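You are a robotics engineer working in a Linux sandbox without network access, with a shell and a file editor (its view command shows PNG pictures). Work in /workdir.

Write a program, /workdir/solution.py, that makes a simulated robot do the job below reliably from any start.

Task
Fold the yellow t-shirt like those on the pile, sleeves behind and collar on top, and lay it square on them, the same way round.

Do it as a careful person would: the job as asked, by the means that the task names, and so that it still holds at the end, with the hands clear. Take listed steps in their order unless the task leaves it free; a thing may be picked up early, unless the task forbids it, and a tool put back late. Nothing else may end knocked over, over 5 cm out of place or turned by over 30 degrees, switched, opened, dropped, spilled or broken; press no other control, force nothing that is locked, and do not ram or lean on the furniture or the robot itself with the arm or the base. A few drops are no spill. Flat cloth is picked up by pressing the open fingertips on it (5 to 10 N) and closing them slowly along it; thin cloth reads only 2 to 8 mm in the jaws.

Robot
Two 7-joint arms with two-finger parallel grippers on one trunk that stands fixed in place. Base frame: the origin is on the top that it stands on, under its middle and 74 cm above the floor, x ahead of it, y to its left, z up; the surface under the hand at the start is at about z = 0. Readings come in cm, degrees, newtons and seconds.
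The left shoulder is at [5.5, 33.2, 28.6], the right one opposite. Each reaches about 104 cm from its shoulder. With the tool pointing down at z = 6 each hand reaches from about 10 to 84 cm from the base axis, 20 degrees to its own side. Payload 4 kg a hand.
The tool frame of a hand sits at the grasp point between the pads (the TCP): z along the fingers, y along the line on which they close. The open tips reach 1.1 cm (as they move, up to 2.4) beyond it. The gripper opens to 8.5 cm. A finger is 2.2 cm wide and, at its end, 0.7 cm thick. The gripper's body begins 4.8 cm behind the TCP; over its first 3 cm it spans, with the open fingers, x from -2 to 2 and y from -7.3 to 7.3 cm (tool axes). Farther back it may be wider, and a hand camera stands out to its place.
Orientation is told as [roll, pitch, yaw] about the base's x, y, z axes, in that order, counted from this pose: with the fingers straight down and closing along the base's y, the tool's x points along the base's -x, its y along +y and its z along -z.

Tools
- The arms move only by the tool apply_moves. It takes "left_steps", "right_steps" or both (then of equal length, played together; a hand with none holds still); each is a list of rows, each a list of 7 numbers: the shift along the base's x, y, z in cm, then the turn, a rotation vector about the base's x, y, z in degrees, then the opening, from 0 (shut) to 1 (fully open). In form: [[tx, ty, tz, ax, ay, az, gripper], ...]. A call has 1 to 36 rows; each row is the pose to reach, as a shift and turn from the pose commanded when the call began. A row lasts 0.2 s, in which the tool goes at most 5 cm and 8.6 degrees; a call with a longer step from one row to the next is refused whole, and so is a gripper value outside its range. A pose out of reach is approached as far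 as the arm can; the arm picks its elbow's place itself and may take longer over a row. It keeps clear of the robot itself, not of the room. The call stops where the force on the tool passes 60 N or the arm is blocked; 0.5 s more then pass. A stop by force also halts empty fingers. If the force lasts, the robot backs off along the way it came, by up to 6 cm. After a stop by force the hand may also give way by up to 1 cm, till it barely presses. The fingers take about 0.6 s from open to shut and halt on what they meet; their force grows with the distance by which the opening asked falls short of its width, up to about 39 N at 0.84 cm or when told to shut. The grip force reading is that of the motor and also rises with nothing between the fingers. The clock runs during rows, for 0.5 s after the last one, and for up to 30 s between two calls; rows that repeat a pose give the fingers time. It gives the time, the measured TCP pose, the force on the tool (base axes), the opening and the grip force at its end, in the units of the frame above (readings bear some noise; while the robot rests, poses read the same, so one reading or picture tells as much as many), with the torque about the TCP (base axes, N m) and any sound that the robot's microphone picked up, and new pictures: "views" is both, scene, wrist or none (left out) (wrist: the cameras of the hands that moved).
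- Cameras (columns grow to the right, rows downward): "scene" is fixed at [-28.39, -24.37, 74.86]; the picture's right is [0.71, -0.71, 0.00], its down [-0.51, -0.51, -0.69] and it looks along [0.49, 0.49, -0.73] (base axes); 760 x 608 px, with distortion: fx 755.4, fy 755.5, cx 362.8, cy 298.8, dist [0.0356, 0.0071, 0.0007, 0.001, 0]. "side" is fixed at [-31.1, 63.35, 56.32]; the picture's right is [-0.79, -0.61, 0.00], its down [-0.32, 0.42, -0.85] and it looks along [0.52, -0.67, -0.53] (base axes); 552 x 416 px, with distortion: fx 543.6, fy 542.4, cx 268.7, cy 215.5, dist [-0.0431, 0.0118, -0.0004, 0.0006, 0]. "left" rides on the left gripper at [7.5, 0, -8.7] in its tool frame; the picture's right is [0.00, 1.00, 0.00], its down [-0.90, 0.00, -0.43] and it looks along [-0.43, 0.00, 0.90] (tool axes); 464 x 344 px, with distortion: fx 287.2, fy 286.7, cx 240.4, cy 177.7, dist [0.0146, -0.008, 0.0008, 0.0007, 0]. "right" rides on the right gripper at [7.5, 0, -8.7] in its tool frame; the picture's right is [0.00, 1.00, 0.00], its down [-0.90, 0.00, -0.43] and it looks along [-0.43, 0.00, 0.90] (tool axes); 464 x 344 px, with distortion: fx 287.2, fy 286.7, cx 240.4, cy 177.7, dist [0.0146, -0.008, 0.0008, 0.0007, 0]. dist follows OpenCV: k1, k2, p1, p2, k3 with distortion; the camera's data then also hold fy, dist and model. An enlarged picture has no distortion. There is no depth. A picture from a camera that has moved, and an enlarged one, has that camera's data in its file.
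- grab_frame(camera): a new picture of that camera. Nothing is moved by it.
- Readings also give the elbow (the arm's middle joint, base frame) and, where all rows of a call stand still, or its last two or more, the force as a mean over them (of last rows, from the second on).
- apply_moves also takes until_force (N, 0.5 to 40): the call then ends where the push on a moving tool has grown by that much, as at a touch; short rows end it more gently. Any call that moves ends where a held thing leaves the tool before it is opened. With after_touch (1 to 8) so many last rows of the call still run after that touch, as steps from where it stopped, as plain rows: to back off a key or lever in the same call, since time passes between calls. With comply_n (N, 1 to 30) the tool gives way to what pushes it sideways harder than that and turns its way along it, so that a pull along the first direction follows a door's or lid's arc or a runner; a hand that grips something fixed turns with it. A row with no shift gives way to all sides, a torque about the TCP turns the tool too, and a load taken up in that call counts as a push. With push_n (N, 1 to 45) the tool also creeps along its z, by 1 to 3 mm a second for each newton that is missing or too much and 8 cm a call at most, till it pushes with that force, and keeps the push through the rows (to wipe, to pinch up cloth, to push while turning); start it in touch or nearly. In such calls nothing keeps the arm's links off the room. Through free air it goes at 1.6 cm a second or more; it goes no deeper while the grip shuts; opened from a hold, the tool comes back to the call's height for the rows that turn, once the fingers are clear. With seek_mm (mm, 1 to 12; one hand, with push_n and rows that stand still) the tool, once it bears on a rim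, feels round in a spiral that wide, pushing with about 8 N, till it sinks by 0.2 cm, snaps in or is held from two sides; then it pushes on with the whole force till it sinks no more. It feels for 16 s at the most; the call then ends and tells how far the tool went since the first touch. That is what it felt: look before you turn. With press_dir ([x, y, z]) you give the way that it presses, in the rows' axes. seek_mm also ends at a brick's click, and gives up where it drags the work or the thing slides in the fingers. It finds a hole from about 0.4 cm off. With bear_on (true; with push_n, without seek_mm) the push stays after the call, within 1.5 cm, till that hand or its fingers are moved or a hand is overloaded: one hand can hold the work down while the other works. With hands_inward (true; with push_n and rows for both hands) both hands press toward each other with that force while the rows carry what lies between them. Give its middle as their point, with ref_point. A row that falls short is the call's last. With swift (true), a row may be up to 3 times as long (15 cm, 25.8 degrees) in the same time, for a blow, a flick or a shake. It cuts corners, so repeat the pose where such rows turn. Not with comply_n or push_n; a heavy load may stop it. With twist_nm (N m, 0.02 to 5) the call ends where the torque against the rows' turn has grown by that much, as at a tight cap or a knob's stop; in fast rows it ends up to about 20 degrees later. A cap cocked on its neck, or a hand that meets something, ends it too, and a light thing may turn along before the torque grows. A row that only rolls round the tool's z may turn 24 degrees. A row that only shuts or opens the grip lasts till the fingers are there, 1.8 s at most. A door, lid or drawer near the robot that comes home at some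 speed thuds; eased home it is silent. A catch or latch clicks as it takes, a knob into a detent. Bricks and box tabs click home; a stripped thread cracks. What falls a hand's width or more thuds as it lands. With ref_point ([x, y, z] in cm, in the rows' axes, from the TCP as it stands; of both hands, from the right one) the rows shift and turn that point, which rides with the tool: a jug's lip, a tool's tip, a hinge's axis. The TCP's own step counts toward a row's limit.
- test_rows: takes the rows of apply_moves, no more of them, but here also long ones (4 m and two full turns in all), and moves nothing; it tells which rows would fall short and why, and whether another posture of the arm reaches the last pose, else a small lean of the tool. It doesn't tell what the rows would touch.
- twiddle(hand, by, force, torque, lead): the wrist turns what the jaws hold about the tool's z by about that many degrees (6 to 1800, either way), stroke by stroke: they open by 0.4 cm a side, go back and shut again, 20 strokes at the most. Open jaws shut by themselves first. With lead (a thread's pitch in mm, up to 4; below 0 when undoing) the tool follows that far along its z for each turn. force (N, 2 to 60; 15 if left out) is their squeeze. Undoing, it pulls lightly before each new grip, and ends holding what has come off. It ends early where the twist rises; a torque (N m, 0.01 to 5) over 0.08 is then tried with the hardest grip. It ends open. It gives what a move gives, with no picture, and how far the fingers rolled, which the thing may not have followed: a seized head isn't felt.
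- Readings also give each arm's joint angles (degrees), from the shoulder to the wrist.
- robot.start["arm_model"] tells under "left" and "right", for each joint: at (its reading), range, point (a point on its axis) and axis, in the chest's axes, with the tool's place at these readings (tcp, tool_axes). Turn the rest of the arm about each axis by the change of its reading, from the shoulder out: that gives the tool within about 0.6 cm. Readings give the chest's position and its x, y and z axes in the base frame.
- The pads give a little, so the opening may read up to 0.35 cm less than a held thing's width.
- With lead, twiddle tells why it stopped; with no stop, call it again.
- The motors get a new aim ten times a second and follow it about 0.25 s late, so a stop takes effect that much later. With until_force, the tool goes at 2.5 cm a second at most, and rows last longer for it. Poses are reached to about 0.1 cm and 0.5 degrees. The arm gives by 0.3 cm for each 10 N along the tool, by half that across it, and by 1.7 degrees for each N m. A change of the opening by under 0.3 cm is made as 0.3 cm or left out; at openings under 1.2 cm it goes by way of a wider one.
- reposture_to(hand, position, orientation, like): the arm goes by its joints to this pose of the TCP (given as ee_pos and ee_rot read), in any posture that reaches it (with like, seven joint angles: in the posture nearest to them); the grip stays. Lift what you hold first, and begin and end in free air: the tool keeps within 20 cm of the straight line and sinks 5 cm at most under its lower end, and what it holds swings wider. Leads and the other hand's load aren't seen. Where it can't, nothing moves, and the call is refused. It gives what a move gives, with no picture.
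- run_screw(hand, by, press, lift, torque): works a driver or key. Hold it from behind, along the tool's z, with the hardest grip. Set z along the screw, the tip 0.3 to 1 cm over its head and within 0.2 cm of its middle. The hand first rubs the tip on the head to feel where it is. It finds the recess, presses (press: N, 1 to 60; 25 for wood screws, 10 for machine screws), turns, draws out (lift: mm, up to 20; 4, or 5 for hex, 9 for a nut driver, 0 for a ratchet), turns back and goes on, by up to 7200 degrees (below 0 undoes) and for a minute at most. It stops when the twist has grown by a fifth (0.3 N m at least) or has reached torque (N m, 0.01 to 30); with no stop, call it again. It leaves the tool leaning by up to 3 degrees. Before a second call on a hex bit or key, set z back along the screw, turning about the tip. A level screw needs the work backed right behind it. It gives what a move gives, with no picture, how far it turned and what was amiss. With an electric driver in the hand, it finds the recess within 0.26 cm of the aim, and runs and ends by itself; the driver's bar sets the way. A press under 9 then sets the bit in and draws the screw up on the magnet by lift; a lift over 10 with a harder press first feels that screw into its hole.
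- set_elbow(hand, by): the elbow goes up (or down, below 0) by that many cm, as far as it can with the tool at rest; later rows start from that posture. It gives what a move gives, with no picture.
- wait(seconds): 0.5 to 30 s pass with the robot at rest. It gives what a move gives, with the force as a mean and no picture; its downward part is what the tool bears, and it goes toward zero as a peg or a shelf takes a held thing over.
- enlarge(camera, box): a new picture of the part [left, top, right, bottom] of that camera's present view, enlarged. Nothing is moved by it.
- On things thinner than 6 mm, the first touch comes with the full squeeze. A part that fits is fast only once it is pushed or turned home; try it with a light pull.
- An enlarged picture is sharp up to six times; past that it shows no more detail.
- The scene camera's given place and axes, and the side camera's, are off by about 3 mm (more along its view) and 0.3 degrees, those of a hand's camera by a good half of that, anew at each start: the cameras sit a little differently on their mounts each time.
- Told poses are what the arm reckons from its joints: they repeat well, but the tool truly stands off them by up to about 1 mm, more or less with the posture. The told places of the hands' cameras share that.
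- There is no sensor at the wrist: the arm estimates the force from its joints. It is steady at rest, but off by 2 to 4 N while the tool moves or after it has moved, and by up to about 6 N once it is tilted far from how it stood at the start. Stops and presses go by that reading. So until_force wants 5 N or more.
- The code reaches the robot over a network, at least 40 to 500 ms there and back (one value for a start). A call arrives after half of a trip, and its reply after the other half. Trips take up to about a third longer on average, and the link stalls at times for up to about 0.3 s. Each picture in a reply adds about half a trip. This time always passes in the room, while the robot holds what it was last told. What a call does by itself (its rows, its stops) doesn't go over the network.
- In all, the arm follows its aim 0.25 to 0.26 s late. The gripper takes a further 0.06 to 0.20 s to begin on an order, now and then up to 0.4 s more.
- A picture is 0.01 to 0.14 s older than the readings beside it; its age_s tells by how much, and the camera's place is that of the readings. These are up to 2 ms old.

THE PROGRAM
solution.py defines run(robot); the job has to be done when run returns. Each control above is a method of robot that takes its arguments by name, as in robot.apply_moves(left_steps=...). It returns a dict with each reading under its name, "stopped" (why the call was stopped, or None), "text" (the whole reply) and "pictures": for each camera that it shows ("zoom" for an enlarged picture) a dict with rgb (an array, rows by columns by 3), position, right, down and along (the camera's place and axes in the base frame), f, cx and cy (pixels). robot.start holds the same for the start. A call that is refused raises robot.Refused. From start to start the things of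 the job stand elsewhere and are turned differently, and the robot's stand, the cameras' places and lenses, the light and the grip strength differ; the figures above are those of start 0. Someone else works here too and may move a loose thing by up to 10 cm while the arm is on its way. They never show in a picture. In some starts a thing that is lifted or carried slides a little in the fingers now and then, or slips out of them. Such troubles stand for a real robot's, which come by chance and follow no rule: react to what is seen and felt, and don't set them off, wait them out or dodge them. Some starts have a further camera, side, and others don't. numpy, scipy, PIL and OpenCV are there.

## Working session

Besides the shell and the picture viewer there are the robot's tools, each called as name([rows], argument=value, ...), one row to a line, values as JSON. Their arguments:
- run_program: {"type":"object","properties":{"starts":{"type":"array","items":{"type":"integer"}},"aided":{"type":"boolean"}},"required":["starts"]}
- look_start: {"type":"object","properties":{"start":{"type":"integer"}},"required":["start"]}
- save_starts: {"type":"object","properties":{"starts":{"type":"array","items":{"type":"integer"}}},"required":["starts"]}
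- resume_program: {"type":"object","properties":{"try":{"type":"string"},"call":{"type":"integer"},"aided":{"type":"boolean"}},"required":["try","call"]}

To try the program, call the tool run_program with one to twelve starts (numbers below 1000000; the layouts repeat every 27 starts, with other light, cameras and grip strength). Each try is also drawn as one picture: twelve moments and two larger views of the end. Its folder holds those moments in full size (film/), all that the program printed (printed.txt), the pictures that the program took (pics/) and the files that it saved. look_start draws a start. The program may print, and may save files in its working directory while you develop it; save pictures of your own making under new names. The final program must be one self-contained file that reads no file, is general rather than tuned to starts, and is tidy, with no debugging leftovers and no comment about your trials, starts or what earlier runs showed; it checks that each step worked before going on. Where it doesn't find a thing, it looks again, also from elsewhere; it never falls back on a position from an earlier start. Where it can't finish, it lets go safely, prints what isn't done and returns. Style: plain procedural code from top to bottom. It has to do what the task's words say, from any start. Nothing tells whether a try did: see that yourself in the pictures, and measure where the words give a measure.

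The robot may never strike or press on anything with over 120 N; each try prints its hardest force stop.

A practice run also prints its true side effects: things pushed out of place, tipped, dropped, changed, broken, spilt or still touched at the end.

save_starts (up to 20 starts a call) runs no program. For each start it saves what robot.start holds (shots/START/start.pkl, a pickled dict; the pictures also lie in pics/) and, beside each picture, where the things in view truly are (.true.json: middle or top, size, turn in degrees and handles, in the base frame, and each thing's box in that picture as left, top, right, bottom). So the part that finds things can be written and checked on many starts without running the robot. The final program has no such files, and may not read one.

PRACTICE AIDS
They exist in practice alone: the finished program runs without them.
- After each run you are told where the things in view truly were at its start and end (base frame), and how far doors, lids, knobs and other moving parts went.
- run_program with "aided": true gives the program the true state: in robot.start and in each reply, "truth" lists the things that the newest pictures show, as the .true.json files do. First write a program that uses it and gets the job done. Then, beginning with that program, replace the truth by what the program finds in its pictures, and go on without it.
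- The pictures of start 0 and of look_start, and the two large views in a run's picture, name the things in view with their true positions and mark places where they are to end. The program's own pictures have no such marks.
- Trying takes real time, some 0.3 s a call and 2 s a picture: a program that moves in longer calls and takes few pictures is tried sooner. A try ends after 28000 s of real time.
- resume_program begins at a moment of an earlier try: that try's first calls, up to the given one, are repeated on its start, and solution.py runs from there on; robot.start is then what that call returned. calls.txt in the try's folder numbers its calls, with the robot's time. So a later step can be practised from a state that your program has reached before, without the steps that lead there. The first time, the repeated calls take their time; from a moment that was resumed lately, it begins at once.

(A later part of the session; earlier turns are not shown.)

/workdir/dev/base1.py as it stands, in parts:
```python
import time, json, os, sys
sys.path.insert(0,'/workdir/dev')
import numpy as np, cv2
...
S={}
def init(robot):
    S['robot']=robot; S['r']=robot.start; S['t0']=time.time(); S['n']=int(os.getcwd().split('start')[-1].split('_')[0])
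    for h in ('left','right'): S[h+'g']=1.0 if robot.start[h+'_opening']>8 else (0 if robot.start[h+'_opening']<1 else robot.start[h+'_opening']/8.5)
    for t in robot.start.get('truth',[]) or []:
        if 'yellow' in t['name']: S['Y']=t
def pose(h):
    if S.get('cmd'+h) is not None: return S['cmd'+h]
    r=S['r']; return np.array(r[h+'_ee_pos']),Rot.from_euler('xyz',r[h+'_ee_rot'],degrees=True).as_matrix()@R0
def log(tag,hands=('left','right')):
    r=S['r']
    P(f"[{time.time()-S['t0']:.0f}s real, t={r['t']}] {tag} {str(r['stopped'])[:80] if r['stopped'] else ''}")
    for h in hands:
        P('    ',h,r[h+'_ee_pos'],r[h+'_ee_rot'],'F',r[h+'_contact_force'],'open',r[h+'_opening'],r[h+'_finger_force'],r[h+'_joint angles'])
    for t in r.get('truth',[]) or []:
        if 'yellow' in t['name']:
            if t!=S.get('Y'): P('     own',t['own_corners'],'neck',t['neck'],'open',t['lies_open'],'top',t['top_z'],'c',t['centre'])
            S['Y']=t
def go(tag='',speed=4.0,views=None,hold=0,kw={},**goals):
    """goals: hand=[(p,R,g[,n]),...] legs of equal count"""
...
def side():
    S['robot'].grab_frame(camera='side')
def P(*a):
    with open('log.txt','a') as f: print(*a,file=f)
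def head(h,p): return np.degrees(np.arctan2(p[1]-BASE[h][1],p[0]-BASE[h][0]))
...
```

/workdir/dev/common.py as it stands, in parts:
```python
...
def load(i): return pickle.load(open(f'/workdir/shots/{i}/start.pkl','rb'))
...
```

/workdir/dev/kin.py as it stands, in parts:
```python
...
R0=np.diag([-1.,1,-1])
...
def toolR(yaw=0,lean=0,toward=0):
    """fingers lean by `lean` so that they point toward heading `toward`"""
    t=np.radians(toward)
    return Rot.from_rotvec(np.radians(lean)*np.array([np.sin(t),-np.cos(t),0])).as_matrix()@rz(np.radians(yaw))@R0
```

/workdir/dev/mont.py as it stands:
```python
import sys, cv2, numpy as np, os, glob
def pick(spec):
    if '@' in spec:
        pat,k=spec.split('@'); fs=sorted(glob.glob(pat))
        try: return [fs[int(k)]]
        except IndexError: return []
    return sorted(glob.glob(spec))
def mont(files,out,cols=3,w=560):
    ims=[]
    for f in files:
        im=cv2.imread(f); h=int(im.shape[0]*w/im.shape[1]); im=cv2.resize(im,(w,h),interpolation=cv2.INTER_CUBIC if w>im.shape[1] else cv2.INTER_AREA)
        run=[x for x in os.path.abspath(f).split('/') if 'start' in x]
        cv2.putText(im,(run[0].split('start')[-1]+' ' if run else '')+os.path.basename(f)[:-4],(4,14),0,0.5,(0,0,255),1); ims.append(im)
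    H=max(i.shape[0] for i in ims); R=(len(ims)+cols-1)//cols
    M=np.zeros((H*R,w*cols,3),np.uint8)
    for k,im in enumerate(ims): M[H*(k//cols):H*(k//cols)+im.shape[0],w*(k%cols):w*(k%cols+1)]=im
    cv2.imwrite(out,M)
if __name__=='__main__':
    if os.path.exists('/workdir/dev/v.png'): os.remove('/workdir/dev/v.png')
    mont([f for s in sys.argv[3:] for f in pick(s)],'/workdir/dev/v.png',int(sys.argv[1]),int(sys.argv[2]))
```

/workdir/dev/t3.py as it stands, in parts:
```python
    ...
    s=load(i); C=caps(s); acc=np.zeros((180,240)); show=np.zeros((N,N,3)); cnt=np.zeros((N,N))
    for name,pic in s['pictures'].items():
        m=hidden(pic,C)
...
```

```bash
cd /workdir; cat > solution.py <<'E'
import sys; sys.path.insert(0,'/workdir/dev')
from base1 import *
def rows(h,legs):
    p0,Q0=pose(h); out=[]
    for p,R in legs: out.append([*map(float,np.array(p)-p0),*map(float,Rot.from_matrix(R@Q0.T).as_rotvec(degrees=True)),1.0])
    return out
def T(tag,**k):
    try:
        r=S['robot'].test_rows(**{h+'_steps':rows(h,v) for h,v in k.items()}); P('TEST',tag,{a:b for a,b in r.items() if a!='pictures'})
    except Exception as e: P('TEST',tag,'refused',e)
def RP(h,p,R,like=None):
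    try:
        k={} if like is None else dict(like=like)
        S['r']=S['robot'].reposture_to(hand=h,position=list(p),orientation=list(map(float,Rot.from_matrix(R@R0).as_euler('xyz',degrees=True))),**k); S['cmd'+h]=None; log('repost',[h]); P(S['r']['text'][:300],S['r'][h+'_elbow'])
    except Exception as e: P('RP refused',e)
def run(robot):
    init(robot); v=S['n']//27
    T('pole',right=[((x,0,30),toolR(0)) for x in range(30,-10,-4)])
    T('pole low',right=[((x,0,5),toolR(-90)) for x in range(30,0,-2)])
    T('other base',right=[((22,y,8),toolR(-90)) for y in range(5,12,6)]+[((x,20,8),toolR(-90)) for x in range(22,-10,-4)])
    T('hands',right=[((30,y,20),toolR(0)) for y in range(0,14,1)],left=[((30,26-y,20),toolR(0)) for y in range(0,14,1)])
    go('a',right=[((32,-20,25),toolR(-90),1),((28,-20,25),toolR(-150),1)],left=[((18,12,25),toolR(90),1),((-5,14,25),toolR(60),1)]) if 0 else None
    RP('right',(-28,-12,20),toolR(-30))
    side(); robot.grab_frame(camera='scene')
    T('behind',right=[((-28,y,12),toolR(-45)) for y in range(-10,40,4)])
    for y in (0,10,20,28):
        go('behind',right=[((-28,y,14),toolR(-45),1)]); P(S['r']['right_elbow'],S['r']['text'][:200])
    side(); robot.grab_frame(camera='scene')
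    T('in',right=[((x,20,12),toolR(-45)) for x in range(-28,0,3)])
    go('in',right=[((-14,20,14),toolR(-45),1)]); P(S['r']['right_elbow'],S['r']['text'][:200])
    side(); robot.grab_frame(camera='scene')
E
python -c "import ast;ast.parse(open('/workdir/solution.py').read())"
```

```text
(no output)
```

run_program(starts=[0], aided=true)

```text
start 0: the program ran to its end; ended at 23 s after 18 calls; force stops 0; side effects: none; picture: runs/009_start0/film.png
truly, at the start (base frame, cm): yellow t-shirt middle [-14.4, 10.9, 2.3], its own corners (two of the hem, then the upper outer ends) [[-19.4, 3.3, 0.2], [-10.3, 4.0, 1.5], [-4.3, 8.4, 1.1], [-23.9, 15.8, 0.1]], the middle of its top edge [-4.3, 16.0, 1.4], 24% lying open; folded white t-shirt middle [24.2, -2.7, 3.0], turned -53.0 degrees; folded teal t-shirt middle [24.3, -2.1, 1.0], turned -55.0 degrees
truly, at the end (base frame, cm): yellow t-shirt middle [-14.4, 10.9, 2.3], its own corners (two of the hem, then the upper outer ends) [[-19.4, 3.3, 0.2], [-10.3, 4.0, 1.5], [-4.3, 8.4, 1.1], [-23.9, 15.8, 0.1]], the middle of its top edge [-4.3, 16.0, 1.4], 24% lying open
```

```bash
cd /workdir; cat runs/009_start0/log.txt | grep -v own | cut -c1-900; python dev/mont.py 3 600 'runs/009_start0/pics/*side.png@-3' 'runs/009_start0/pics/*side.png@-2' 'runs/009_start0/pics/*side.png@-1' 'runs/009_start0/pics/*scene.png@-3' 'runs/009_start0/pics/*scene.png@-2' 'runs/009_start0/pics/*scene.png@-1'
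```

```text
[12s real, t=9.0] repost 
     right [-28.01, -12.03, 19.98] [0.0, 0.0, -29.8] F [-1.2, 0.3, -1.0] open 8.51 0.0 [122.1, 23.3, -35.5, 103.6, 15.6, 58.2, -13.6]
t: 9.0
left_ee_pos: [21.62, 30.8, 34.07]
left_ee_rot: [-0.1, 0.0, 0.1]
left_contact_force: [-0.1, 0.0, 0.1]
left_ft_torque: [-0.04, -0.03, 0.06]
left_opening: 8.51
left_finger_force: 0.1
left_joint angles: [-70.0, -33.8, -33.2, 115.7, -17.8, 93.4, -139.7]
left_elbow: [-2.69, 10.99, 63.4]
right_ee_po [-2.12, -18.9, 67.39]
[20s real, t=12.2] behind 
     right [-28.04, -0.04, 14.02] [-0.1, 0.2, -45.4] F [-1.0, -0.2, -1.0] open 8.51 0.0 [118.2, 35.4, -27.3, 94.8, 18.9, 54.3, -17.6]
[-4.8, -11.41, 63.09] t: 12.2
left_ee_pos: [21.62, 30.8, 34.07]
left_ee_rot: [-0.1, 0.0, 0.1]
left_contact_force: [-0.1, -0.1, 0.0]
left_ft_torque: [-0.03, -0.03, 0.06]
left_opening: 8.51
left_finger_force: 0.1
left_joint 
[22s real, t=13.5] behind 
     right [-28.05, 10.01, 14.08] [-0.3, 0.0, -45.4] F [-1.4, 1.0, -1.1] open 8.51 0.0 [117.2, 42.6, -19.8, 78.0, 14.8, 61.9, -4.5]
[-6.4, -7.48, 59.69] t: 13.5
left_ee_pos: [21.62, 30.8, 34.07]
left_ee_rot: [0.0, 0.0, 0.1]
left_contact_force: [0.0, -0.1, 0.0]
left_ft_torque: [-0.04, -0.02, 0.06]
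left_opening: 8.51
left_finger_force: 0.0
left_joint an
[26s real, t=16.3] behind 
     right [-27.98, 20.03, 14.05] [-0.2, -0.1, -45.3] F [-2.4, -0.6, 0.0] open 8.51 0.0 [130.8, 52.5, 20.2, 56.3, -16.6, 73.8, 21.3]
[-15.41, -7.22, 54.01] t: 16.3
left_ee_pos: [21.62, 30.8, 34.07]
left_ee_rot: [0.0, 0.0, 0.1]
left_contact_force: [0.1, 0.0, 0.0]
left_ft_torque: [-0.05, -0.01, 0.05]
left_opening: 8.51
left_finger_force: 0.0
left_joint ang
[29s real, t=18.7] behind 
     right [-28.08, 27.87, 14.01] [-0.1, -0.2, -45.2] F [-1.3, -0.6, -1.3] open 8.51 0.0 [128.0, 68.2, 47.5, 26.5, -43.3, 93.2, 26.1]
[-17.6, -1.6, 43.79] t: 18.7
left_ee_pos: [21.63, 30.8, 34.07]
left_ee_rot: [0.0, 0.0, 0.1]
left_contact_force: [0.0, 0.0, 0.0]
left_ft_torque: [-0.05, -0.03, 0.06]
left_opening: 8.51
left_finger_force: 0.0
left_joint ang
[35s real, t=22.1] in 
     right [-13.99, 20.1, 14.01] [-0.1, 0.0, -45.3] F [-2.1, 0.7, -0.5] open 8.51 0.1 [136.2, 51.0, 52.7, 75.3, -40.4, 72.8, 52.1]
[-17.3, -9.6, 54.6] t: 22.1
left_ee_pos: [21.62, 30.8, 34.07]
left_ee_rot: [0.0, 0.0, 0.1]
left_contact_force: [0.0, 0.0, 0.1]
left_ft_torque: [-0.05, -0.01, 0.06]
left_opening: 8.51
left_finger_force: 0.0
left_joint ang
```

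View /workdir/dev/v.png

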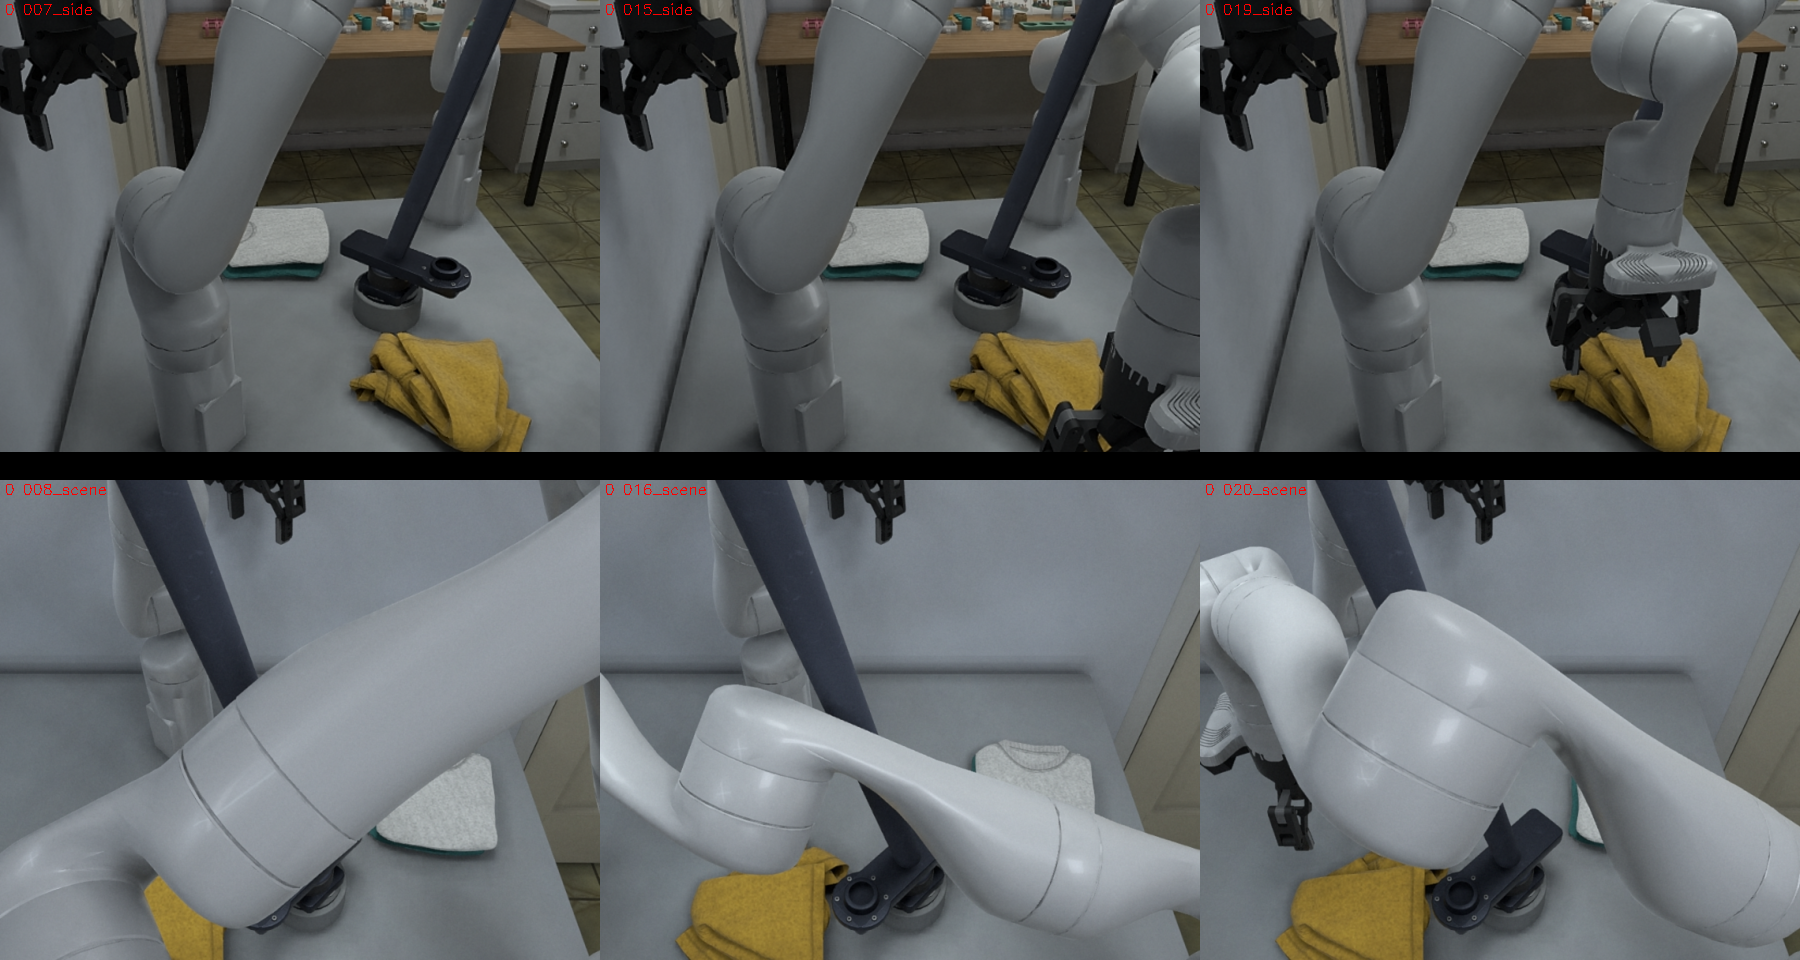

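```bash
cd /workdir; grep -a TEST runs/009_start0/log.txt | sed "s/'truth'.*//" | cut -c1-1200; cat runs/009_start0/calls.txt | cut -c1-200
```

```text
TEST pole {'stopped': None, 'text': "right hand would fall short: row 8, 9, 10 (row 8: the arm would meet the robot's body; short by 2.0 cm and 0.0 degrees; no clear posture reaches the last pose from here)", 'right hand would fall short': "row 8, 9, 10 (row 8: the arm would meet the robot's body; short by 2.0 cm and 0.0 degrees; no clear posture reaches the last pose from here)", 
TEST pole low {'stopped': None, 'text': "right hand would fall short: row 11, 12, 13, 14, 15 (row 11: the arm would meet the robot's body; short by 1.0 cm and 0.0 degrees; no clear posture reaches the last pose from here)", 'right hand would fall short': "row 11, 12, 13, 14, 15 (row 11: the arm would meet the robot's body; short by 1.0 cm and 0.0 degrees; no clear posture reaches the last pose from here)", 
TEST other base {'stopped': None, 'text': 'right hand would fall short: row 3, 6, 7, 8, 9, 10 (row 3: the arm would meet the other arm; short by 1.8 cm and 0.0 degrees; no clear posture reaches the last pose from here; it does with the tool turned by [11.0, 11.0, 0.0] degrees about the base axes)', 'right hand would fall short': 'row 3, 6, 7, 8, 9, 10 (row 3: the arm would meet the other arm; short by 1.8 cm and 0.0 degrees; no clear posture reaches the last pose from here; it does with the tool turned by [11.0, 11.0, 0.0] degrees about the base axes)', 
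TEST hands {'stopped': None, 'text': 'every row is in reach', 'every row is in reach': '', 
TEST behind {'stopped': None, 'text': "right hand would fall short: row 10, 12, 13 (row 10: the arm would meet the robot's body; short by 1.8 cm and 0.0 degrees; no clear posture reaches the last pose from here; it does with the tool turned by [21.0, 21.0, 0.0] degrees about the base axes)", 'right hand would fall short': "row 10, 12, 13 (row 10: the arm would meet the robot's body; short by 1.8 cm and 0.0 degrees; no clear posture reaches the last pose from here; it does with the tool turned by [21.0, 21.0, 0.0] degrees about the base axes)", 
TEST in {'stopped': None, 'text': 'right hand would fall short: row 8, 9, 10 (row 8: the arm would meet the other arm; short by 1.9 cm and 0.0 degrees; no clear posture reaches the last pose from here; it does with the tool turned by [11.0, 11.0, 0.0] degrees about the base axes)', 'right hand would fall short': 'row 8, 9, 10 (row 8: the arm would meet the other arm; short by 1.9 cm and 0.0 degrees; no clear posture reaches the last pose from here; it does with the tool turned by [11.0, 11.0, 0.0] degrees about the base axes)', 
1 0.1 s test_rows
2 0.4 s test_rows
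3 0.7 s test_rows
4 0.9 s test_rows
5 9.0 s reposture_to
6 9.2 s grab_frame
7 9.5 s grab_frame
8 9.9 s test_rows
9 12.2 s apply_moves
10 13.5 s apply_moves
11 16.3 s apply_moves
12 18.7 s apply_moves
13 18.9 s grab_frame
14 19.2 s grab_frame
15 19.6 s test_rows
16 22.1 s apply_moves
17 22.4 s grab_frame
18 22.7 s grab_frame
```

```bash
cd /workdir; python - <<'E'
import sys; sys.path.insert(0,'dev')
from common import *; from kin import *
s=load(0); m=s['arm_model']['left']
print(m)
p,R,P,A=fk('left',s['left_joint angles']); print(np.round(P-np.array(s['chest position']),1))
E
```

```text
{'at': [-70.02, -33.79, -33.17, 115.68, -17.8, 93.43, -139.69], 'range': [[-175.0, 175.0], [-126.0, 126.0], [-175.0, 175.0], [2.0, 145.0], [-175.0, 175.0], [-117.0, 117.0], [-175.0, 175.0]], 'point': [[6.0, 33.0, -12.83], [5.49, 33.18, 0.0], [0.9, 22.41, 17.49], [-2.7, 10.96, 34.78], [13.55, 23.99, 35.82], [21.61, 30.83, 36.45], [21.62, 30.8, 19.71]], 'axis': [[0.0, 0.0, -1.0], [-0.9398, 0.3417, 0.0], [-0.19, -0.5226, 0.8311], [-0.6313, 0.7134, 0.3042], [0.76, 0.6472, 0.0594], [-0.6483, 0.7614, -0.001], [0.0003, -0.001, -1.0]], 'slides': [False, False, False, False, False, False, False], 'tcp': [21.63, 30.79, 5.5], 'tool_axes': [[-1.0, -0.0018, -0.0003], [-0.0018, 1.0, -0.001], [0.0003, -0.001, -1.0]]}
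[[ 6.  33.   0. ]
 [ 6.  33.   0. ]
 [ 0.9 22.4 17.5]
 [-2.7 11.  34.8]
 [13.5 24.  35.8]
 [21.6 30.8 36.4]
 [21.6 30.8 19.7]]
```

```bash
cd /workdir; cat > dev/arm.py <<'E'
import numpy as np
import cv2
from scipy import ndimage
from scipy.spatial.transform import Rotation

HANDS = ("left", "right")
OTHER = {"left": "right", "right": "left"}
DOWN = np.diag([-1.0, 1.0, -1.0])      # tool axes at roll = pitch = yaw = 0
UP = np.array([0.0, 0.0, 1.0])
HOVER = 9.0                            # fingertip height for moves with empty hands
NEVER = 1e3                            # cost of what cannot be done

# Balls that cover an arm: (share of the link, radius) and (place in the tool frame, radius).
UPPER_ARM = np.array([(0.0, 7.0), (0.25, 5.5), (0.5, 5.0), (0.75, 5.5), (1.0, 7.0)])
FOREARM = np.array([(0.28, 5.0), (0.52, 4.2), (0.76, 4.5), (1.0, 5.8)])
GRIPPER = np.array([(0, 0, -23, 4.5), (3.5, 2, -16, 4.2), (3.5, -2, -16, 4.2), (0, 0, -12, 4.3), (7.5, 0, -9, 2.3),
                    (0, 3, -6, 3.2), (0, -3, -6, 3.2), (0, 0, -1, 2.5)])
RADII = np.r_[UPPER_ARM[:, 1], FOREARM[:, 1], GRIPPER[:, 3]]
# Balls that cover the trunk: foot, plate, mast and head.
TRUNK = np.array([(0, 0, 3, 6.0)] + [(x, 0, 10, 3.8) for x in (-10, -5, 0, 4)]
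                 + [(-16 * k / 18, 0, 10 + 60 * k / 18, 2.0) for k in range(19)] + [(-14, 0, 80, 8.0)])

now = {}                               # the robot, its last reply and what it was last told
room = {}                              # the wall, the table top and the pile


class Trouble(Exception):
    """A step that could not be done."""


# ---------------------------------------------------------------- geometry

def unit(v):
    return v / np.maximum(np.linalg.norm(v, axis=-1, keepdims=True), 1e-9)


def heading(v):
    return np.degrees(np.arctan2(v[..., 1], v[..., 0]))


def toward(angle):
    return np.stack([np.cos(np.radians(angle)), np.sin(np.radians(angle))], -1)


def wrapped(angle):
    return (angle + 180) % 360 - 180


def at_height(xy, z):
    xy = np.asarray(xy, float)
    return np.concatenate([xy, np.broadcast_to(z, xy.shape[:-1])[..., None]], -1)


def turn(axis, degrees):
    """Rotation matrices about unit axes; both may be arrays."""
    k = np.cross(np.eye(3), np.asarray(axis, float)[..., None, :])
    a = np.radians(degrees)[..., None, None]
    return np.eye(3) + np.sin(a) * k + (1 - np.cos(a)) * (k @ k)


def tip_length(opening):
    """How far the fingertips reach beyond the TCP."""
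    return np.interp(opening, [0, 0.4, 0.5, 0.6, 0.8, 1], [2.35, 2.27, 2.2, 2.08, 1.7, 1.1])


# ---------------------------------------------------------------- arm model

def read_arms(start):
    chest = np.array(start["chest position"])
    for hand in HANDS:
        model = {key: np.array(value, float) for key, value in start["arm_model"][hand].items()}
        model["point"] += chest
        model["tcp"] += chest
        model["axis"] = unit(model["axis"])
        model["tool_axes"] = Rotation.from_matrix(model["tool_axes"].T).as_matrix()
        now[hand] = {"model": model, "opening": 1.0, "aim": None}
        points, axes, _, _ = forward(hand, np.zeros(7))
        model["sign"] = np.sign(axes.sum(1))
        model["shoulder"] = np.r_[points[0, :2], points[1, 2]]
        model["column"] = np.array([(*points[0, :2], z, 5.3) for z in (3, 9, 15, 21)])


def forward(hand, joints):
    """Joint places, joint axes, TCP and tool axes for an array of postures."""
    model = now[hand]["model"]
    frame = np.broadcast_to(np.eye(3), joints.shape[:-1] + (3, 3))
    shift, points, axes = 0, [], []
    for i in range(7):
        points.append(frame @ model["point"][i] + shift)
        axes.append(frame @ model["axis"][i])
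        frame = frame @ turn(model["axis"][i], joints[..., i] - model["at"][i])
        shift = points[-1] - frame @ model["point"][i]
    return np.stack(points, -2), np.stack(axes, -2), frame @ model["tcp"] + shift, frame @ model["tool_axes"]


def inverse(hand, joints, tcp, tool, rounds):
    """Move postures to TCP poses with the least joint motion, as the arm does; also gives what is left."""
    low, high = now[hand]["model"]["range"].T
    for k in range(rounds + 1):
        points, axes, here, frame = forward(hand, joints)
        twist = np.cross(frame, tool, axis=-2).sum(-1) / 2
        miss = np.concatenate([tcp - here, 30 * twist], -1)
        if k == rounds:
            return joints, np.linalg.norm(tcp - here, axis=-1) + 10 * np.linalg.norm(tool - frame, axis=(-1, -2))
        rates = np.concatenate([np.cross(axes, here[..., None, :] - points), 30 * axes], -1)
        step = np.degrees(rates @ np.linalg.solve(np.swapaxes(rates, -1, -2) @ rates + 4 * np.eye(6), miss[..., None]))[..., 0]
        joints = np.clip(joints + step / np.maximum(1, np.abs(step).max(-1, keepdims=True) / 25), low, high)


def postures_for(hand, tcp, tool, swing):
    """Elbow-up postures for TCP poses, with the elbow swung sideways by about `swing`."""
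    model = now[hand]["model"]
    way = heading(tcp - 31 * tool[..., 2] - model["shoulder"])
    roll = wrapped(way - heading(tool[..., 1]) - 90)
    seed = np.stack(np.broadcast_arrays(way + swing / 2, 30, -0.7 * swing, 95, 0.3 * swing, 55, roll), -1)
    return inverse(hand, seed * model["sign"], tcp, tool, 14)


def balls(hand, joints):
    points, _, tcp, tool = forward(hand, joints)
    shoulder, elbow, wrist = (points[..., i, None, :] for i in (1, 3, 5))
    return np.concatenate([shoulder + (elbow - shoulder) * UPPER_ARM[:, :1], elbow + (wrist - elbow) * FOREARM[:, :1],
                           tcp[..., None, :] + GRIPPER[:, :3] @ np.swapaxes(tool, -1, -2)], -2)


def gap(centres, radii, others, other_radii):
    """Least distance between two sets of balls."""
    square = ((centres ** 2).sum(-1)[..., :, None] + (others ** 2).sum(-1)[..., None, :]
              - 2 * centres @ np.swapaxes(others, -1, -2))
    return (np.sqrt(np.maximum(square, 0)) - radii[:, None] - other_radii).min((-1, -2))


def clearance(hand, body):
    """Distance of an arm's balls from the wall, the table, the trunk and both arms' columns."""
    fixed = np.r_[TRUNK, now[OTHER[hand]]["model"]["column"]]
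    own = np.r_[now[hand]["model"]["column"], [(*now[hand]["model"]["shoulder"], 6.5)]]
    least = np.minimum(gap(body, RADII, fixed[:, :3], fixed[:, 3]), gap(body[..., 8:, :], RADII[8:], own[:, :3], own[:, 3]))
    least = np.minimum(least, (body[..., :-1, 2] - RADII[:-1]).min(-1))
    if "wall" in room:
        normal, distance = room["wall"]
        least = np.minimum(least, (distance - 2 - body[..., :2] @ normal - RADII).min(-1))
    return least


def crowding(distance):
    return np.where(distance < 0, NEVER - distance, np.maximum(4 - distance, 0) ** 2 / 4)


def posture_cost(hand, joints, miss, body):
    low, high = now[hand]["model"]["range"].T
    margin = np.minimum(joints - low, high - joints).min(-1)
    return np.where((miss > 1) | (margin < 3), NEVER + miss, np.maximum(20 - margin, 0) ** 2 / 100) + crowding(clearance(hand, body))


def joints_now(hand):
    return np.array(now["reply"][hand + "_joint angles"], float)


# ---------------------------------------------------------------- planning of grips

def leaned_for_reach(hand, tips, tool):
    """Tool axes leaned away from or toward the shoulder as far as the arm needs to reach the fingertip places."""
    shoulder = now[hand]["model"]["shoulder"]
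    axis = np.cross(unit((tips - shoulder) * [1, 1, 0]), UP)
    leans = np.array(sorted(np.arange(-40.0, 61, 4), key=abs))
    fingers = (turn(axis[..., None, :], leans) @ tool[..., None, :, 2:])[..., 0]
    wrist = tips[..., None, :] - 33.3 * fingers - shoulder
    far = np.linalg.norm(wrist, axis=-1)
    out = np.linalg.norm(wrist[..., :2], axis=-1)
    forearm = np.arctan2(wrist[..., 2], out) - np.arccos(np.clip((far ** 2 + 31.4 ** 2 - 42.1 ** 2) / (62.8 * far), -1, 1))
    bend = (unit(wrist[..., :2]) * fingers[..., :2]).sum(-1) * np.cos(forearm) + fingers[..., 2] * np.sin(forearm)
    fine = (far > 28) & (far < 70) & (bend > -0.22)
    return turn(axis, leans[fine.argmax(-1)]) @ tool


def grip_ways(hand, grip, keep=30):
    """The best ways for one hand to carry out a grip: costs, postures, tool axes and balls along its path."""
    path = np.r_[[(*grip["path"][0][:2], HOVER)], grip["path"]]
    spin = np.r_[0, np.broadcast_to(grip.get("spin", 0), len(path) - 1)]
    skew, pitch, swing = (a.ravel() for a in np.meshgrid(np.arange(0.0, 360, 30), [0, -14, 14, -28, 28], [0, -50, 50]))
    base = turn(UP, grip["closing"] - 90 + skew) @ turn([0, 1, 0], pitch) @ DOWN
    cost = grip.get("fussy", 2) * np.sin(np.radians(skew)) ** 2 + (pitch / 22) ** 2 + (swing / 80) ** 2
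    joints, steps = None, []
    for k, tip in enumerate(path):
        tool = turn(UP, spin[k]) @ base
        if k > 1:
            tool = leaned_for_reach(hand, tip, tool)
        tcp = tip - tip_length(0) * tool[..., 2]
        joints, miss = postures_for(hand, tcp, tool, swing) if k == 0 else inverse(hand, joints, tcp, tool, 3)
        body = balls(hand, joints)
        steps.append((posture_cost(hand, joints, miss, body), joints, tool, body))
    costs, joints, tools, bodies = (np.stack(part, 1) for part in zip(*steps))
    cost = cost + costs.max(1) + np.abs(joints[:, 0] - joints_now(hand)).max(1) / 300
    best = np.argsort(cost)[:keep]
    return cost[best], joints[best], tools[best], bodies[best]


def plan_grips(grips):
    """Share one or two grips out among the hands; gives the cost and each hand's grip, first posture and tool axes."""
    best = (np.inf, None)
    for order in (HANDS, HANDS[::-1]):
        ways = [grip_ways(hand, grip) for hand, grip in zip(order, grips)]
        cost = ways[0][0]
        if len(grips) == 2:
            apart = gap(ways[0][3][:, None], RADII, ways[1][3][None], RADII).min(-1)
            cost = cost[:, None] + ways[1][0] + crowding(apart)
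        pick = np.unravel_index(cost.argmin(), cost.shape)
        if cost[pick] < best[0]:
            best = (cost[pick], {hand: dict(grip, joints=way[1][i], tools=way[2][i, 1:])
                                 for hand, grip, way, i in zip(order, grips, ways, pick)})
    return best


# ---------------------------------------------------------------- moving

def find_route(hand, start, goal, other_joints):
    """Postures that lead one empty hand to the goal posture past the room and the other arm, or None."""
    other = balls(OTHER[hand], other_joints)
    low, high = now[hand]["model"]["range"].T
    weights = np.array([1, 1, 0.7, 0.8, 0.4, 0.5, 0.25])

    def free(joints):
        body = balls(hand, joints)
        return np.minimum(np.minimum(clearance(hand, body), gap(body, RADII, other, RADII)), body[..., -1, 2] - HOVER - 0.5)

    ends = free(np.stack([start, goal]))
    if ends[1] < -0.5:
        return None
    enough = min(1.5, ends.min() - 0.3)

    def linked(a, b):
        count = int(np.abs((b - a) * weights).max() / 5) + 3
        return free(np.linspace(a, b, count)).min(0) > enough

    if linked(start, goal):
        return [goal]
    random = np.random.default_rng(0)
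    trees = [[[start]], [[goal]]]
    for spread in (25, 40, 55, 70, 70, 70):
        stops = np.clip(start + (goal - start) * random.random((300, 1)) + random.normal(0, spread, (300, 7)) * weights, low + 8, high - 8)
        stops = stops[free(stops) > 2][:120]
        if not len(stops):
            continue
        joined = []
        for tree in trees:
            tips = np.array([branch[-1] for branch in tree])
            nearest = np.linalg.norm((stops[:, None] - tips) * weights, axis=-1).argmin(1)
            joined.append({i: tree[nearest[i]] + [stops[i]] for i in np.flatnonzero(linked(tips[nearest], stops))})
        routes = [joined[0][i] + joined[1][i][-2::-1] for i in joined[0] if i in joined[1]]
        if routes:
            return min(routes, key=lambda route: np.linalg.norm(np.diff(route, axis=0) * weights, axis=1).sum())[1:]
        for tree, branches in zip(trees, joined):
            tree += branches.values()
    return None


def follow_route(hand, route):
    for goal in route:
        start = joints_now(hand)
        hops = int(np.abs(goal - start)[:6].max() / 70) + 1
        for joints in np.linspace(start, goal, hops + 1)[1:]:
            _, _, tcp, tool = forward(hand, joints)
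            angles = Rotation.from_matrix(tool @ DOWN).as_euler("xyz", degrees=True)
            now["reply"] = now["robot"].reposture_to(hand=hand, position=tcp.tolist(), orientation=angles.tolist(), like=joints.tolist())
            now[hand]["aim"] = None
            note('hop', [hand], np.round(joints_now(hand) - joints), round(np.abs(goal - start).max() / hops))
            if now["reply"]["stopped"]:
                raise Trouble("the arm was stopped on its way")


def rest_postures(hand):
    """Drawn-in postures all round the shoulder, the nearest first."""
    way, out, z, roll = (a.ravel() for a in np.meshgrid(np.arange(-165.0, 166, 15), [30, 42], [14, 26], [-90, 0, 90]))
    tcp = at_height(now[hand]["model"]["shoulder"][:2] + out[:, None] * toward(way), z)
    joints, miss = postures_for(hand, tcp, turn(UP, way + 180 + roll) @ DOWN, 0 * way)
    cost = posture_cost(hand, joints, miss, balls(hand, joints))
    joints = joints[cost < 3]
    return joints[np.argsort((np.abs(joints - joints_now(hand)) * [2, 1, 1, 1, 1, 1, 0.3]).sum(1))]


def take_postures(goals):
    """Bring the empty hands to the given postures, one after the other; an arm that is in the way draws back first."""
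    for aside in (None,) + HANDS:
        for order in (HANDS, HANDS[::-1]):
            legs = [(hand, goals[hand]) for hand in order if hand in goals]
            if aside:
                if aside == legs[0][0] or OTHER[aside] not in goals:
                    continue
                rests = rest_postures(aside)
                sweep = balls(OTHER[aside], np.linspace(joints_now(OTHER[aside]), goals[OTHER[aside]], 6))
                room_left = gap(balls(aside, rests)[:, None], RADII, sweep, RADII).min(1)
                legs.insert(0, (aside, rests[np.minimum(room_left, 6).argmax()]))
            joints, routes = {hand: joints_now(hand) for hand in HANDS}, []
            for hand, goal in legs:
                routes.append(find_route(hand, joints[hand], goal, joints[OTHER[hand]]))
                joints[hand] = goal
                if routes[-1] is None:
                    break
            else:
                for (hand, _), route in zip(legs, routes):
                    follow_route(hand, route)
                return
    raise Trouble("no free way for the arms")


def aim_now(hand):
    """The pose that the hand was last told, or where it stands if it did not get there."""
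    reply = now["reply"]
    return now[hand]["aim"] or (np.array(reply[hand + "_ee_pos"]),
                                Rotation.from_euler("xyz", reply[hand + "_ee_rot"], degrees=True).as_matrix() @ DOWN)


def move(legs, speed=4.0, **options):
    """Move hands through lists of (TCP, tool axes, opening), in step with each other; tells whether they arrived."""
    last = {hand: (*aim_now(hand), now[hand]["opening"]) for hand in legs}
    rows = {hand: [] for hand in legs}
    for goals in zip(*legs.values()):
        goals = dict(zip(legs, goals))
        turns = {hand: Rotation.from_matrix(goals[hand][1] @ last[hand][1].T).as_rotvec() for hand in legs}
        count = max(max(np.linalg.norm(goals[hand][0] - last[hand][0]) / speed, np.linalg.norm(turns[hand]) / 0.14) for hand in legs)
        for hand in legs:
            (tcp, tool, opening), (origin, frame) = last[hand], aim_now(hand)
            for share in np.linspace(0, 1, int(count) + 2)[1:]:
                rotation = Rotation.from_rotvec(turns[hand] * share) * Rotation.from_matrix(tool @ frame.T)
                rows[hand].append(np.r_[tcp + (goals[hand][0] - tcp) * share - origin, rotation.as_rotvec(degrees=True),
                                        opening + (goals[hand][2] - opening) * share].tolist())
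        last = goals
    if len(rows[hand]) > 36:
        half = len(legs[hand]) // 2
        return all(move({hand: leg[part] for hand, leg in legs.items()}, speed, **options) for part in (np.s_[:half], np.s_[half:]))
    reply = now["reply"] = now["robot"].apply_moves(**{hand + "_steps": rows[hand] for hand in legs}, **options)
    arrived = not reply["stopped"] and all(np.linalg.norm(last[hand][0] - reply[hand + "_ee_pos"]) < 1.2 for hand in legs)
    for hand in legs:
        now[hand].update(opening=last[hand][2], aim=last[hand][:2] if arrived else None)
    note('move', list(legs), arrived)
    return arrived


def fingertips_at(tip, tool, opening):
    """The goal of a move that puts the lowest edge of the fingertips at the height of `tip`."""
    low_edge = 0.9 * abs(tool[2, 0]) + (0.7 + 4.25 * opening) * abs(tool[2, 1])
    return np.asarray(tip) - tip_length(opening) * tool[:, 2] + low_edge * UP, tool, opening


# ---------------------------------------------------------------- cameras

def project(picture, points):
    """Pixels and depths of points in the base frame."""
    offset = np.asarray(points, float) - picture["position"]
    depth = offset @ picture["along"]
    x, y = (offset @ picture[axis] / np.maximum(depth, 1e-6) for axis in ("right", "down"))
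    square = x * x + y * y
    k1, k2, p1, p2, k3 = picture.get("dist", np.zeros(5))
    scale = 1 + square * (k1 + square * (k2 + square * k3))
    x, y = x * scale + 2 * p1 * x * y + p2 * (square + 2 * x * x), y * scale + p1 * (square + 2 * y * y) + 2 * p2 * x * y
    pixels = np.stack([picture["f"] * x + picture["cx"], picture.get("fy", picture["f"]) * y + picture["cy"]], -1)
    return np.where(((square < 2) & (depth > 0))[..., None], pixels, -10), depth


def sight_gap(eye, targets, centres, radii):
    """How far the lines from an eye to the targets pass from some balls."""
    rays = targets - eye[..., None, :]
    lengths = np.linalg.norm(rays, axis=-1)[..., None]
    offsets = centres - eye[..., None, :]
    along = unit(rays) @ np.swapaxes(offsets, -1, -2)
    nearest = np.clip(along, 0, lengths)
    return (np.sqrt(np.maximum((offsets ** 2).sum(-1)[..., None, :] - 2 * nearest * along + nearest ** 2, 0)) - radii).min(-1)


def camera_mount(hand):
    """Place and axes (right, down, along) of a hand's camera in its tool frame."""
    start = now["robot"].start
    picture = start["pictures"][hand]
    tool = Rotation.from_euler("xyz", start[hand + "_ee_rot"], degrees=True).as_matrix() @ DOWN
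    axes = np.array([picture[name] for name in ("right", "down", "along")]).T
    return tool.T @ (np.array(picture["position"]) - start[hand + "_ee_pos"]), tool.T @ axes


def plan_look(hand, targets, distance):
    """Cost and posture from which a hand's camera sees the targets best."""
    place, axes = camera_mount(hand)
    picture = now["robot"].start["pictures"][hand]
    height, width = picture["rgb"].shape[:2]
    slants = [(0, 0)] + [(tilt, way) for tilt in (12, 24, 36) for way in range(0, 360, 45)]
    tilt, way, roll, far = np.array([(*slant, roll, far) for slant in slants for roll in range(0, 360, 30) for far in (1, 1.2)], float).T
    camera = turn(at_height(toward(way), 0), tilt) @ turn(UP, roll) @ DOWN
    eye = targets.mean(0) - (distance * far)[:, None] * unit(camera @ [0, -0.2, 1])
    tool = camera @ axes.T
    joints, miss = postures_for(hand, eye - tool @ place, tool, 0 * tilt)
    body = balls(hand, joints)
    local = (targets - eye[:, None]) @ camera
    across, down = (picture["f"] * local[..., i] / local[..., 2] + picture[name] for i, name in enumerate(("cx", "cy")))
    seen = (across > 5) & (across < width - 5) & (down > 5) & (down < 0.68 * height)
    fixed = np.r_[TRUNK, now["left"]["model"]["column"], now["right"]["model"]["column"]]
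    seen &= (sight_gap(eye, targets, fixed[:, :3], fixed[:, 3]) > 0) & (sight_gap(eye, targets, body[:, :9], RADII[:9]) > 0)
    cost = (posture_cost(hand, joints, miss, body) + 30 * (1 - seen.mean(1)) + (tilt / 18) ** 2 + 3 * (far - 1)
            + np.abs(joints - joints_now(hand)).max(1) / 150)
    return cost.min(), joints[cost.argmin()], eye[cost.argmin()]


def look_down_at(targets, distance=48):
    """Bring one hand's camera over the targets, with the other arm out of the view, and take its picture."""
    plans = {hand: plan_look(hand, targets, distance) for hand in HANDS}
    hand = min(HANDS, key=lambda hand: plans[hand][0])
    cost, joints, eye = plans[hand]
    if cost >= NEVER:
        raise Trouble("no place to look from")
    other = OTHER[hand]
    rests = np.r_[[joints_now(other)], rest_postures(other)]
    bodies = balls(other, rests)
    spare = np.minimum(sight_gap(eye, targets, bodies, RADII).min(1), gap(bodies, RADII, balls(hand, joints), RADII))
    pick = np.minimum(spare, 3).argmax()
    take_postures({hand: joints, other: rests[pick]} if pick else {hand: joints})
    note('look', [], hand, round(cost, 1))
    return now["robot"].grab_frame(camera=hand)["pictures"][hand]


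import time
def note(tag, hands=(), *more):
    r = now['reply']; now.setdefault('t0', time.time())
    with open('log.txt', 'a') as f:
        print(f"[{time.time()-now['t0']:.0f}s t={r['t']}]", tag, *more, str(r['stopped'])[:90] if r['stopped'] and hands else '', file=f)
        if tag != 'hop':
            for h in hands: print('    ', h, r[h+'_ee_pos'], r[h+'_ee_rot'], 'F', r[h+'_contact_force'], 'open', r[h+'_opening'], np.round(r[h+'_joint angles']).astype(int).tolist(), file=f)
        if hands and 'short' in r['text']: print('     SHORT', [l for l in r['text'].split('\n') if 'short' in l], file=f)
        for t in r.get('truth', []) or []:
            if 'yellow' in t['name']:
                if t != now.get('Y') and tag != 'hop': print('     own', t['own_corners'], 'neck', t['neck'], 'open', t['lies_open'], 'top', t['top_z'], file=f)
                now['Y'] = t
            if 'white' in t['name']: now['Wh'] = t
E
cat > dev/t5.py <<'E'
import sys,time,os; sys.path.insert(0,'/workdir/dev'); os.chdir('/tmp')
from arm import *; import common, kin
class Fake:
    def __init__(s,i): s.start=common.load(i)
rb=Fake(5); now['robot']=rb; now['reply']=rb.start; read_arms(rb.start); room['wall']=(np.array([1.,0]),59)
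for h in HANDS:
    print(now[h]['model']['sign'],now[h]['model']['shoulder'])
    q=np.array([20,30,40,90,-30,50,70.]); print(forward(h,q)[2]-kin.fk(h,q)[0], np.abs(forward(h,q)[3]-kin.fk(h,q)[1]).max())
    for sw in (0,50,-50):
        print(np.round(postures_for(h,np.array([40,0,10.]),kin.toolR(120),sw)[0]),postures_for(h,np.array([40,0,10.]),kin.toolR(120),sw)[1])
def arc(p,q,hgt,z0=0.1,z1=1,n=6):
    t=np.linspace(0,np.pi,n+1); return at_height(np.array(p)+(np.array(q)-p)*((1-np.cos(t))/2)[:,None],z0+(z1-z0)*t/np.pi+hgt*np.sin(t))
for G in ([dict(path=arc((50,30),(50,21),4),closing=90),dict(path=arc((25,39),(25,12),11),closing=90)],[dict(path=arc((50,4),(50,13),4),closing=90),dict(path=arc((25,-5),(25,22),11),closing=90)],[dict(path=arc((16,10),(50,10),15),closing=0),dict(path=arc((16,24),(50,24),15),closing=0)]):
    t=time.time(); c,pl=plan_grips(G); print(round(c,2),time.time()-t)
    for h in pl: print(h,pl[h]['path'][0],np.round(pl[h]['joints'][1]),np.round(pl[h]['tools'][0][:,2],2),np.round(heading(pl[h]['tools'][0][:,1])))
    t=time.time(); print([find_route(h,joints_now(h),pl[h]['joints'][0],joints_now(OTHER[h])) for h in pl],time.time()-t)
T=at_height([(x,y) for x in (10,32,55) for y in (-8,17,42)],0)
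for h in HANDS:
    t=time.time(); print(plan_look(h,T,48),time.time()-t)
E
python dev/t5.py
```

```text
[-1.  1.  1.  1.  1.  1.  1.] [ 6.01 33.   28.58]
[ 0.04210564 -0.01397423  0.0081497 ] 6.140990578140659e-05
[44. 36.  0. 98. -0. 46. 16.] 2.336567062336286e-14
[ 28.  39. -25.  97.  21.  49.  -2.] 5.680467669198371e-14
[ 61.  37.  26.  99. -20.  49.  34.] 5.4390622585462206e-14
[ 1.  1. -1.  1. -1.  1. -1.] [  6.01 -33.    28.58]
[0.02166053 0.01529256 0.0084185 ] 7.136137398966458e-05
[  44.   36.    0.   98.   -0.   46. -104.] 2.2338658876749146e-14
[ 61.  37.  26.  99. -20.  49. -86.] 3.191845877752167e-14
[  28.   39.  -25.   97.   21.   49. -122.] 5.079051890974027e-14
5.07 0.25321125984191895
left [50.  30.   0.1] [ -14.   41.  -12.  115.  -15.   20. -100.] [ 0.12 -0.21 -0.97] 30.0
right [25.  39.   0.1] [69. 70. -4. 40. -8. 61. 53.] [-0.12  0.21 -0.97] 30.0
[[array([ -13.23395291,   29.19014203,  -10.17025697,  111.56965599,
        -13.70890231,   34.32312204, -104.42362405])], [array([69.52609102, 64.68062963, -3.33078203, 35.15244725, -7.99153391,
       71.16927892, 51.2772673 ])]] 0.0026574134826660156
2.84 0.2100977897644043
left [50.   4.   0.1] [ 25.  44. -13. 106.  31.  19. 148.] [ 0.21 -0.12 -0.97] 60.0
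right [25.  -5.   0.1] [ 55.  35.  -0. 127.   0.  18. 124.] [ 0.  0. -1.] 90.0
[None, [array([ 55.29886251,  21.45787423,  -0.43386477, 122.59802853,
         0.27574379,  35.94106021, 124.08164229])]] 0.001987934112548828
1008.05 0.20903396606445312
left [16.  10.   0.1] [ 58.  38. -20. 129.  30.  33. -12.] [ 0.    0.24 -0.97] 180.0
right [16.  24.   0.1] [ 99.  47.  18. 110.  14.   0. -43.] [ 0.23  0.41 -0.88] -30.0
[[array([ 28.59572859, -10.01677811,  -9.51038978, 137.        ,
         9.09657931,  49.48541276, -46.27826728]), array([ 50.71728957,  24.54491875, -27.522454  , 124.66628189,
        18.85436473,  48.86532331,  -1.80393503])], [array([ 97.72719897,  35.27455471,  15.62976209, 107.31865353,
        14.20711289,  13.55575104, -39.95408257])]] 0.05569338798522949
(np.float64(1.6458146852717608), array([101.01160861, -20.95221272,   3.68323356, 100.7156426 ,
        27.15470785, 102.41975363, -92.37076978]), array([21.03704395, 17.        , 56.48144692])) 0.030086517333984375
(np.float64(2.2598465371365752), array([ 95.42569362,  27.49135671,   8.63174728,  48.91224961,
        21.89152668, 101.9019588 , -82.73318049]), array([21.03704395, 17.        , 56.48144692])) 0.029930830001831055
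```

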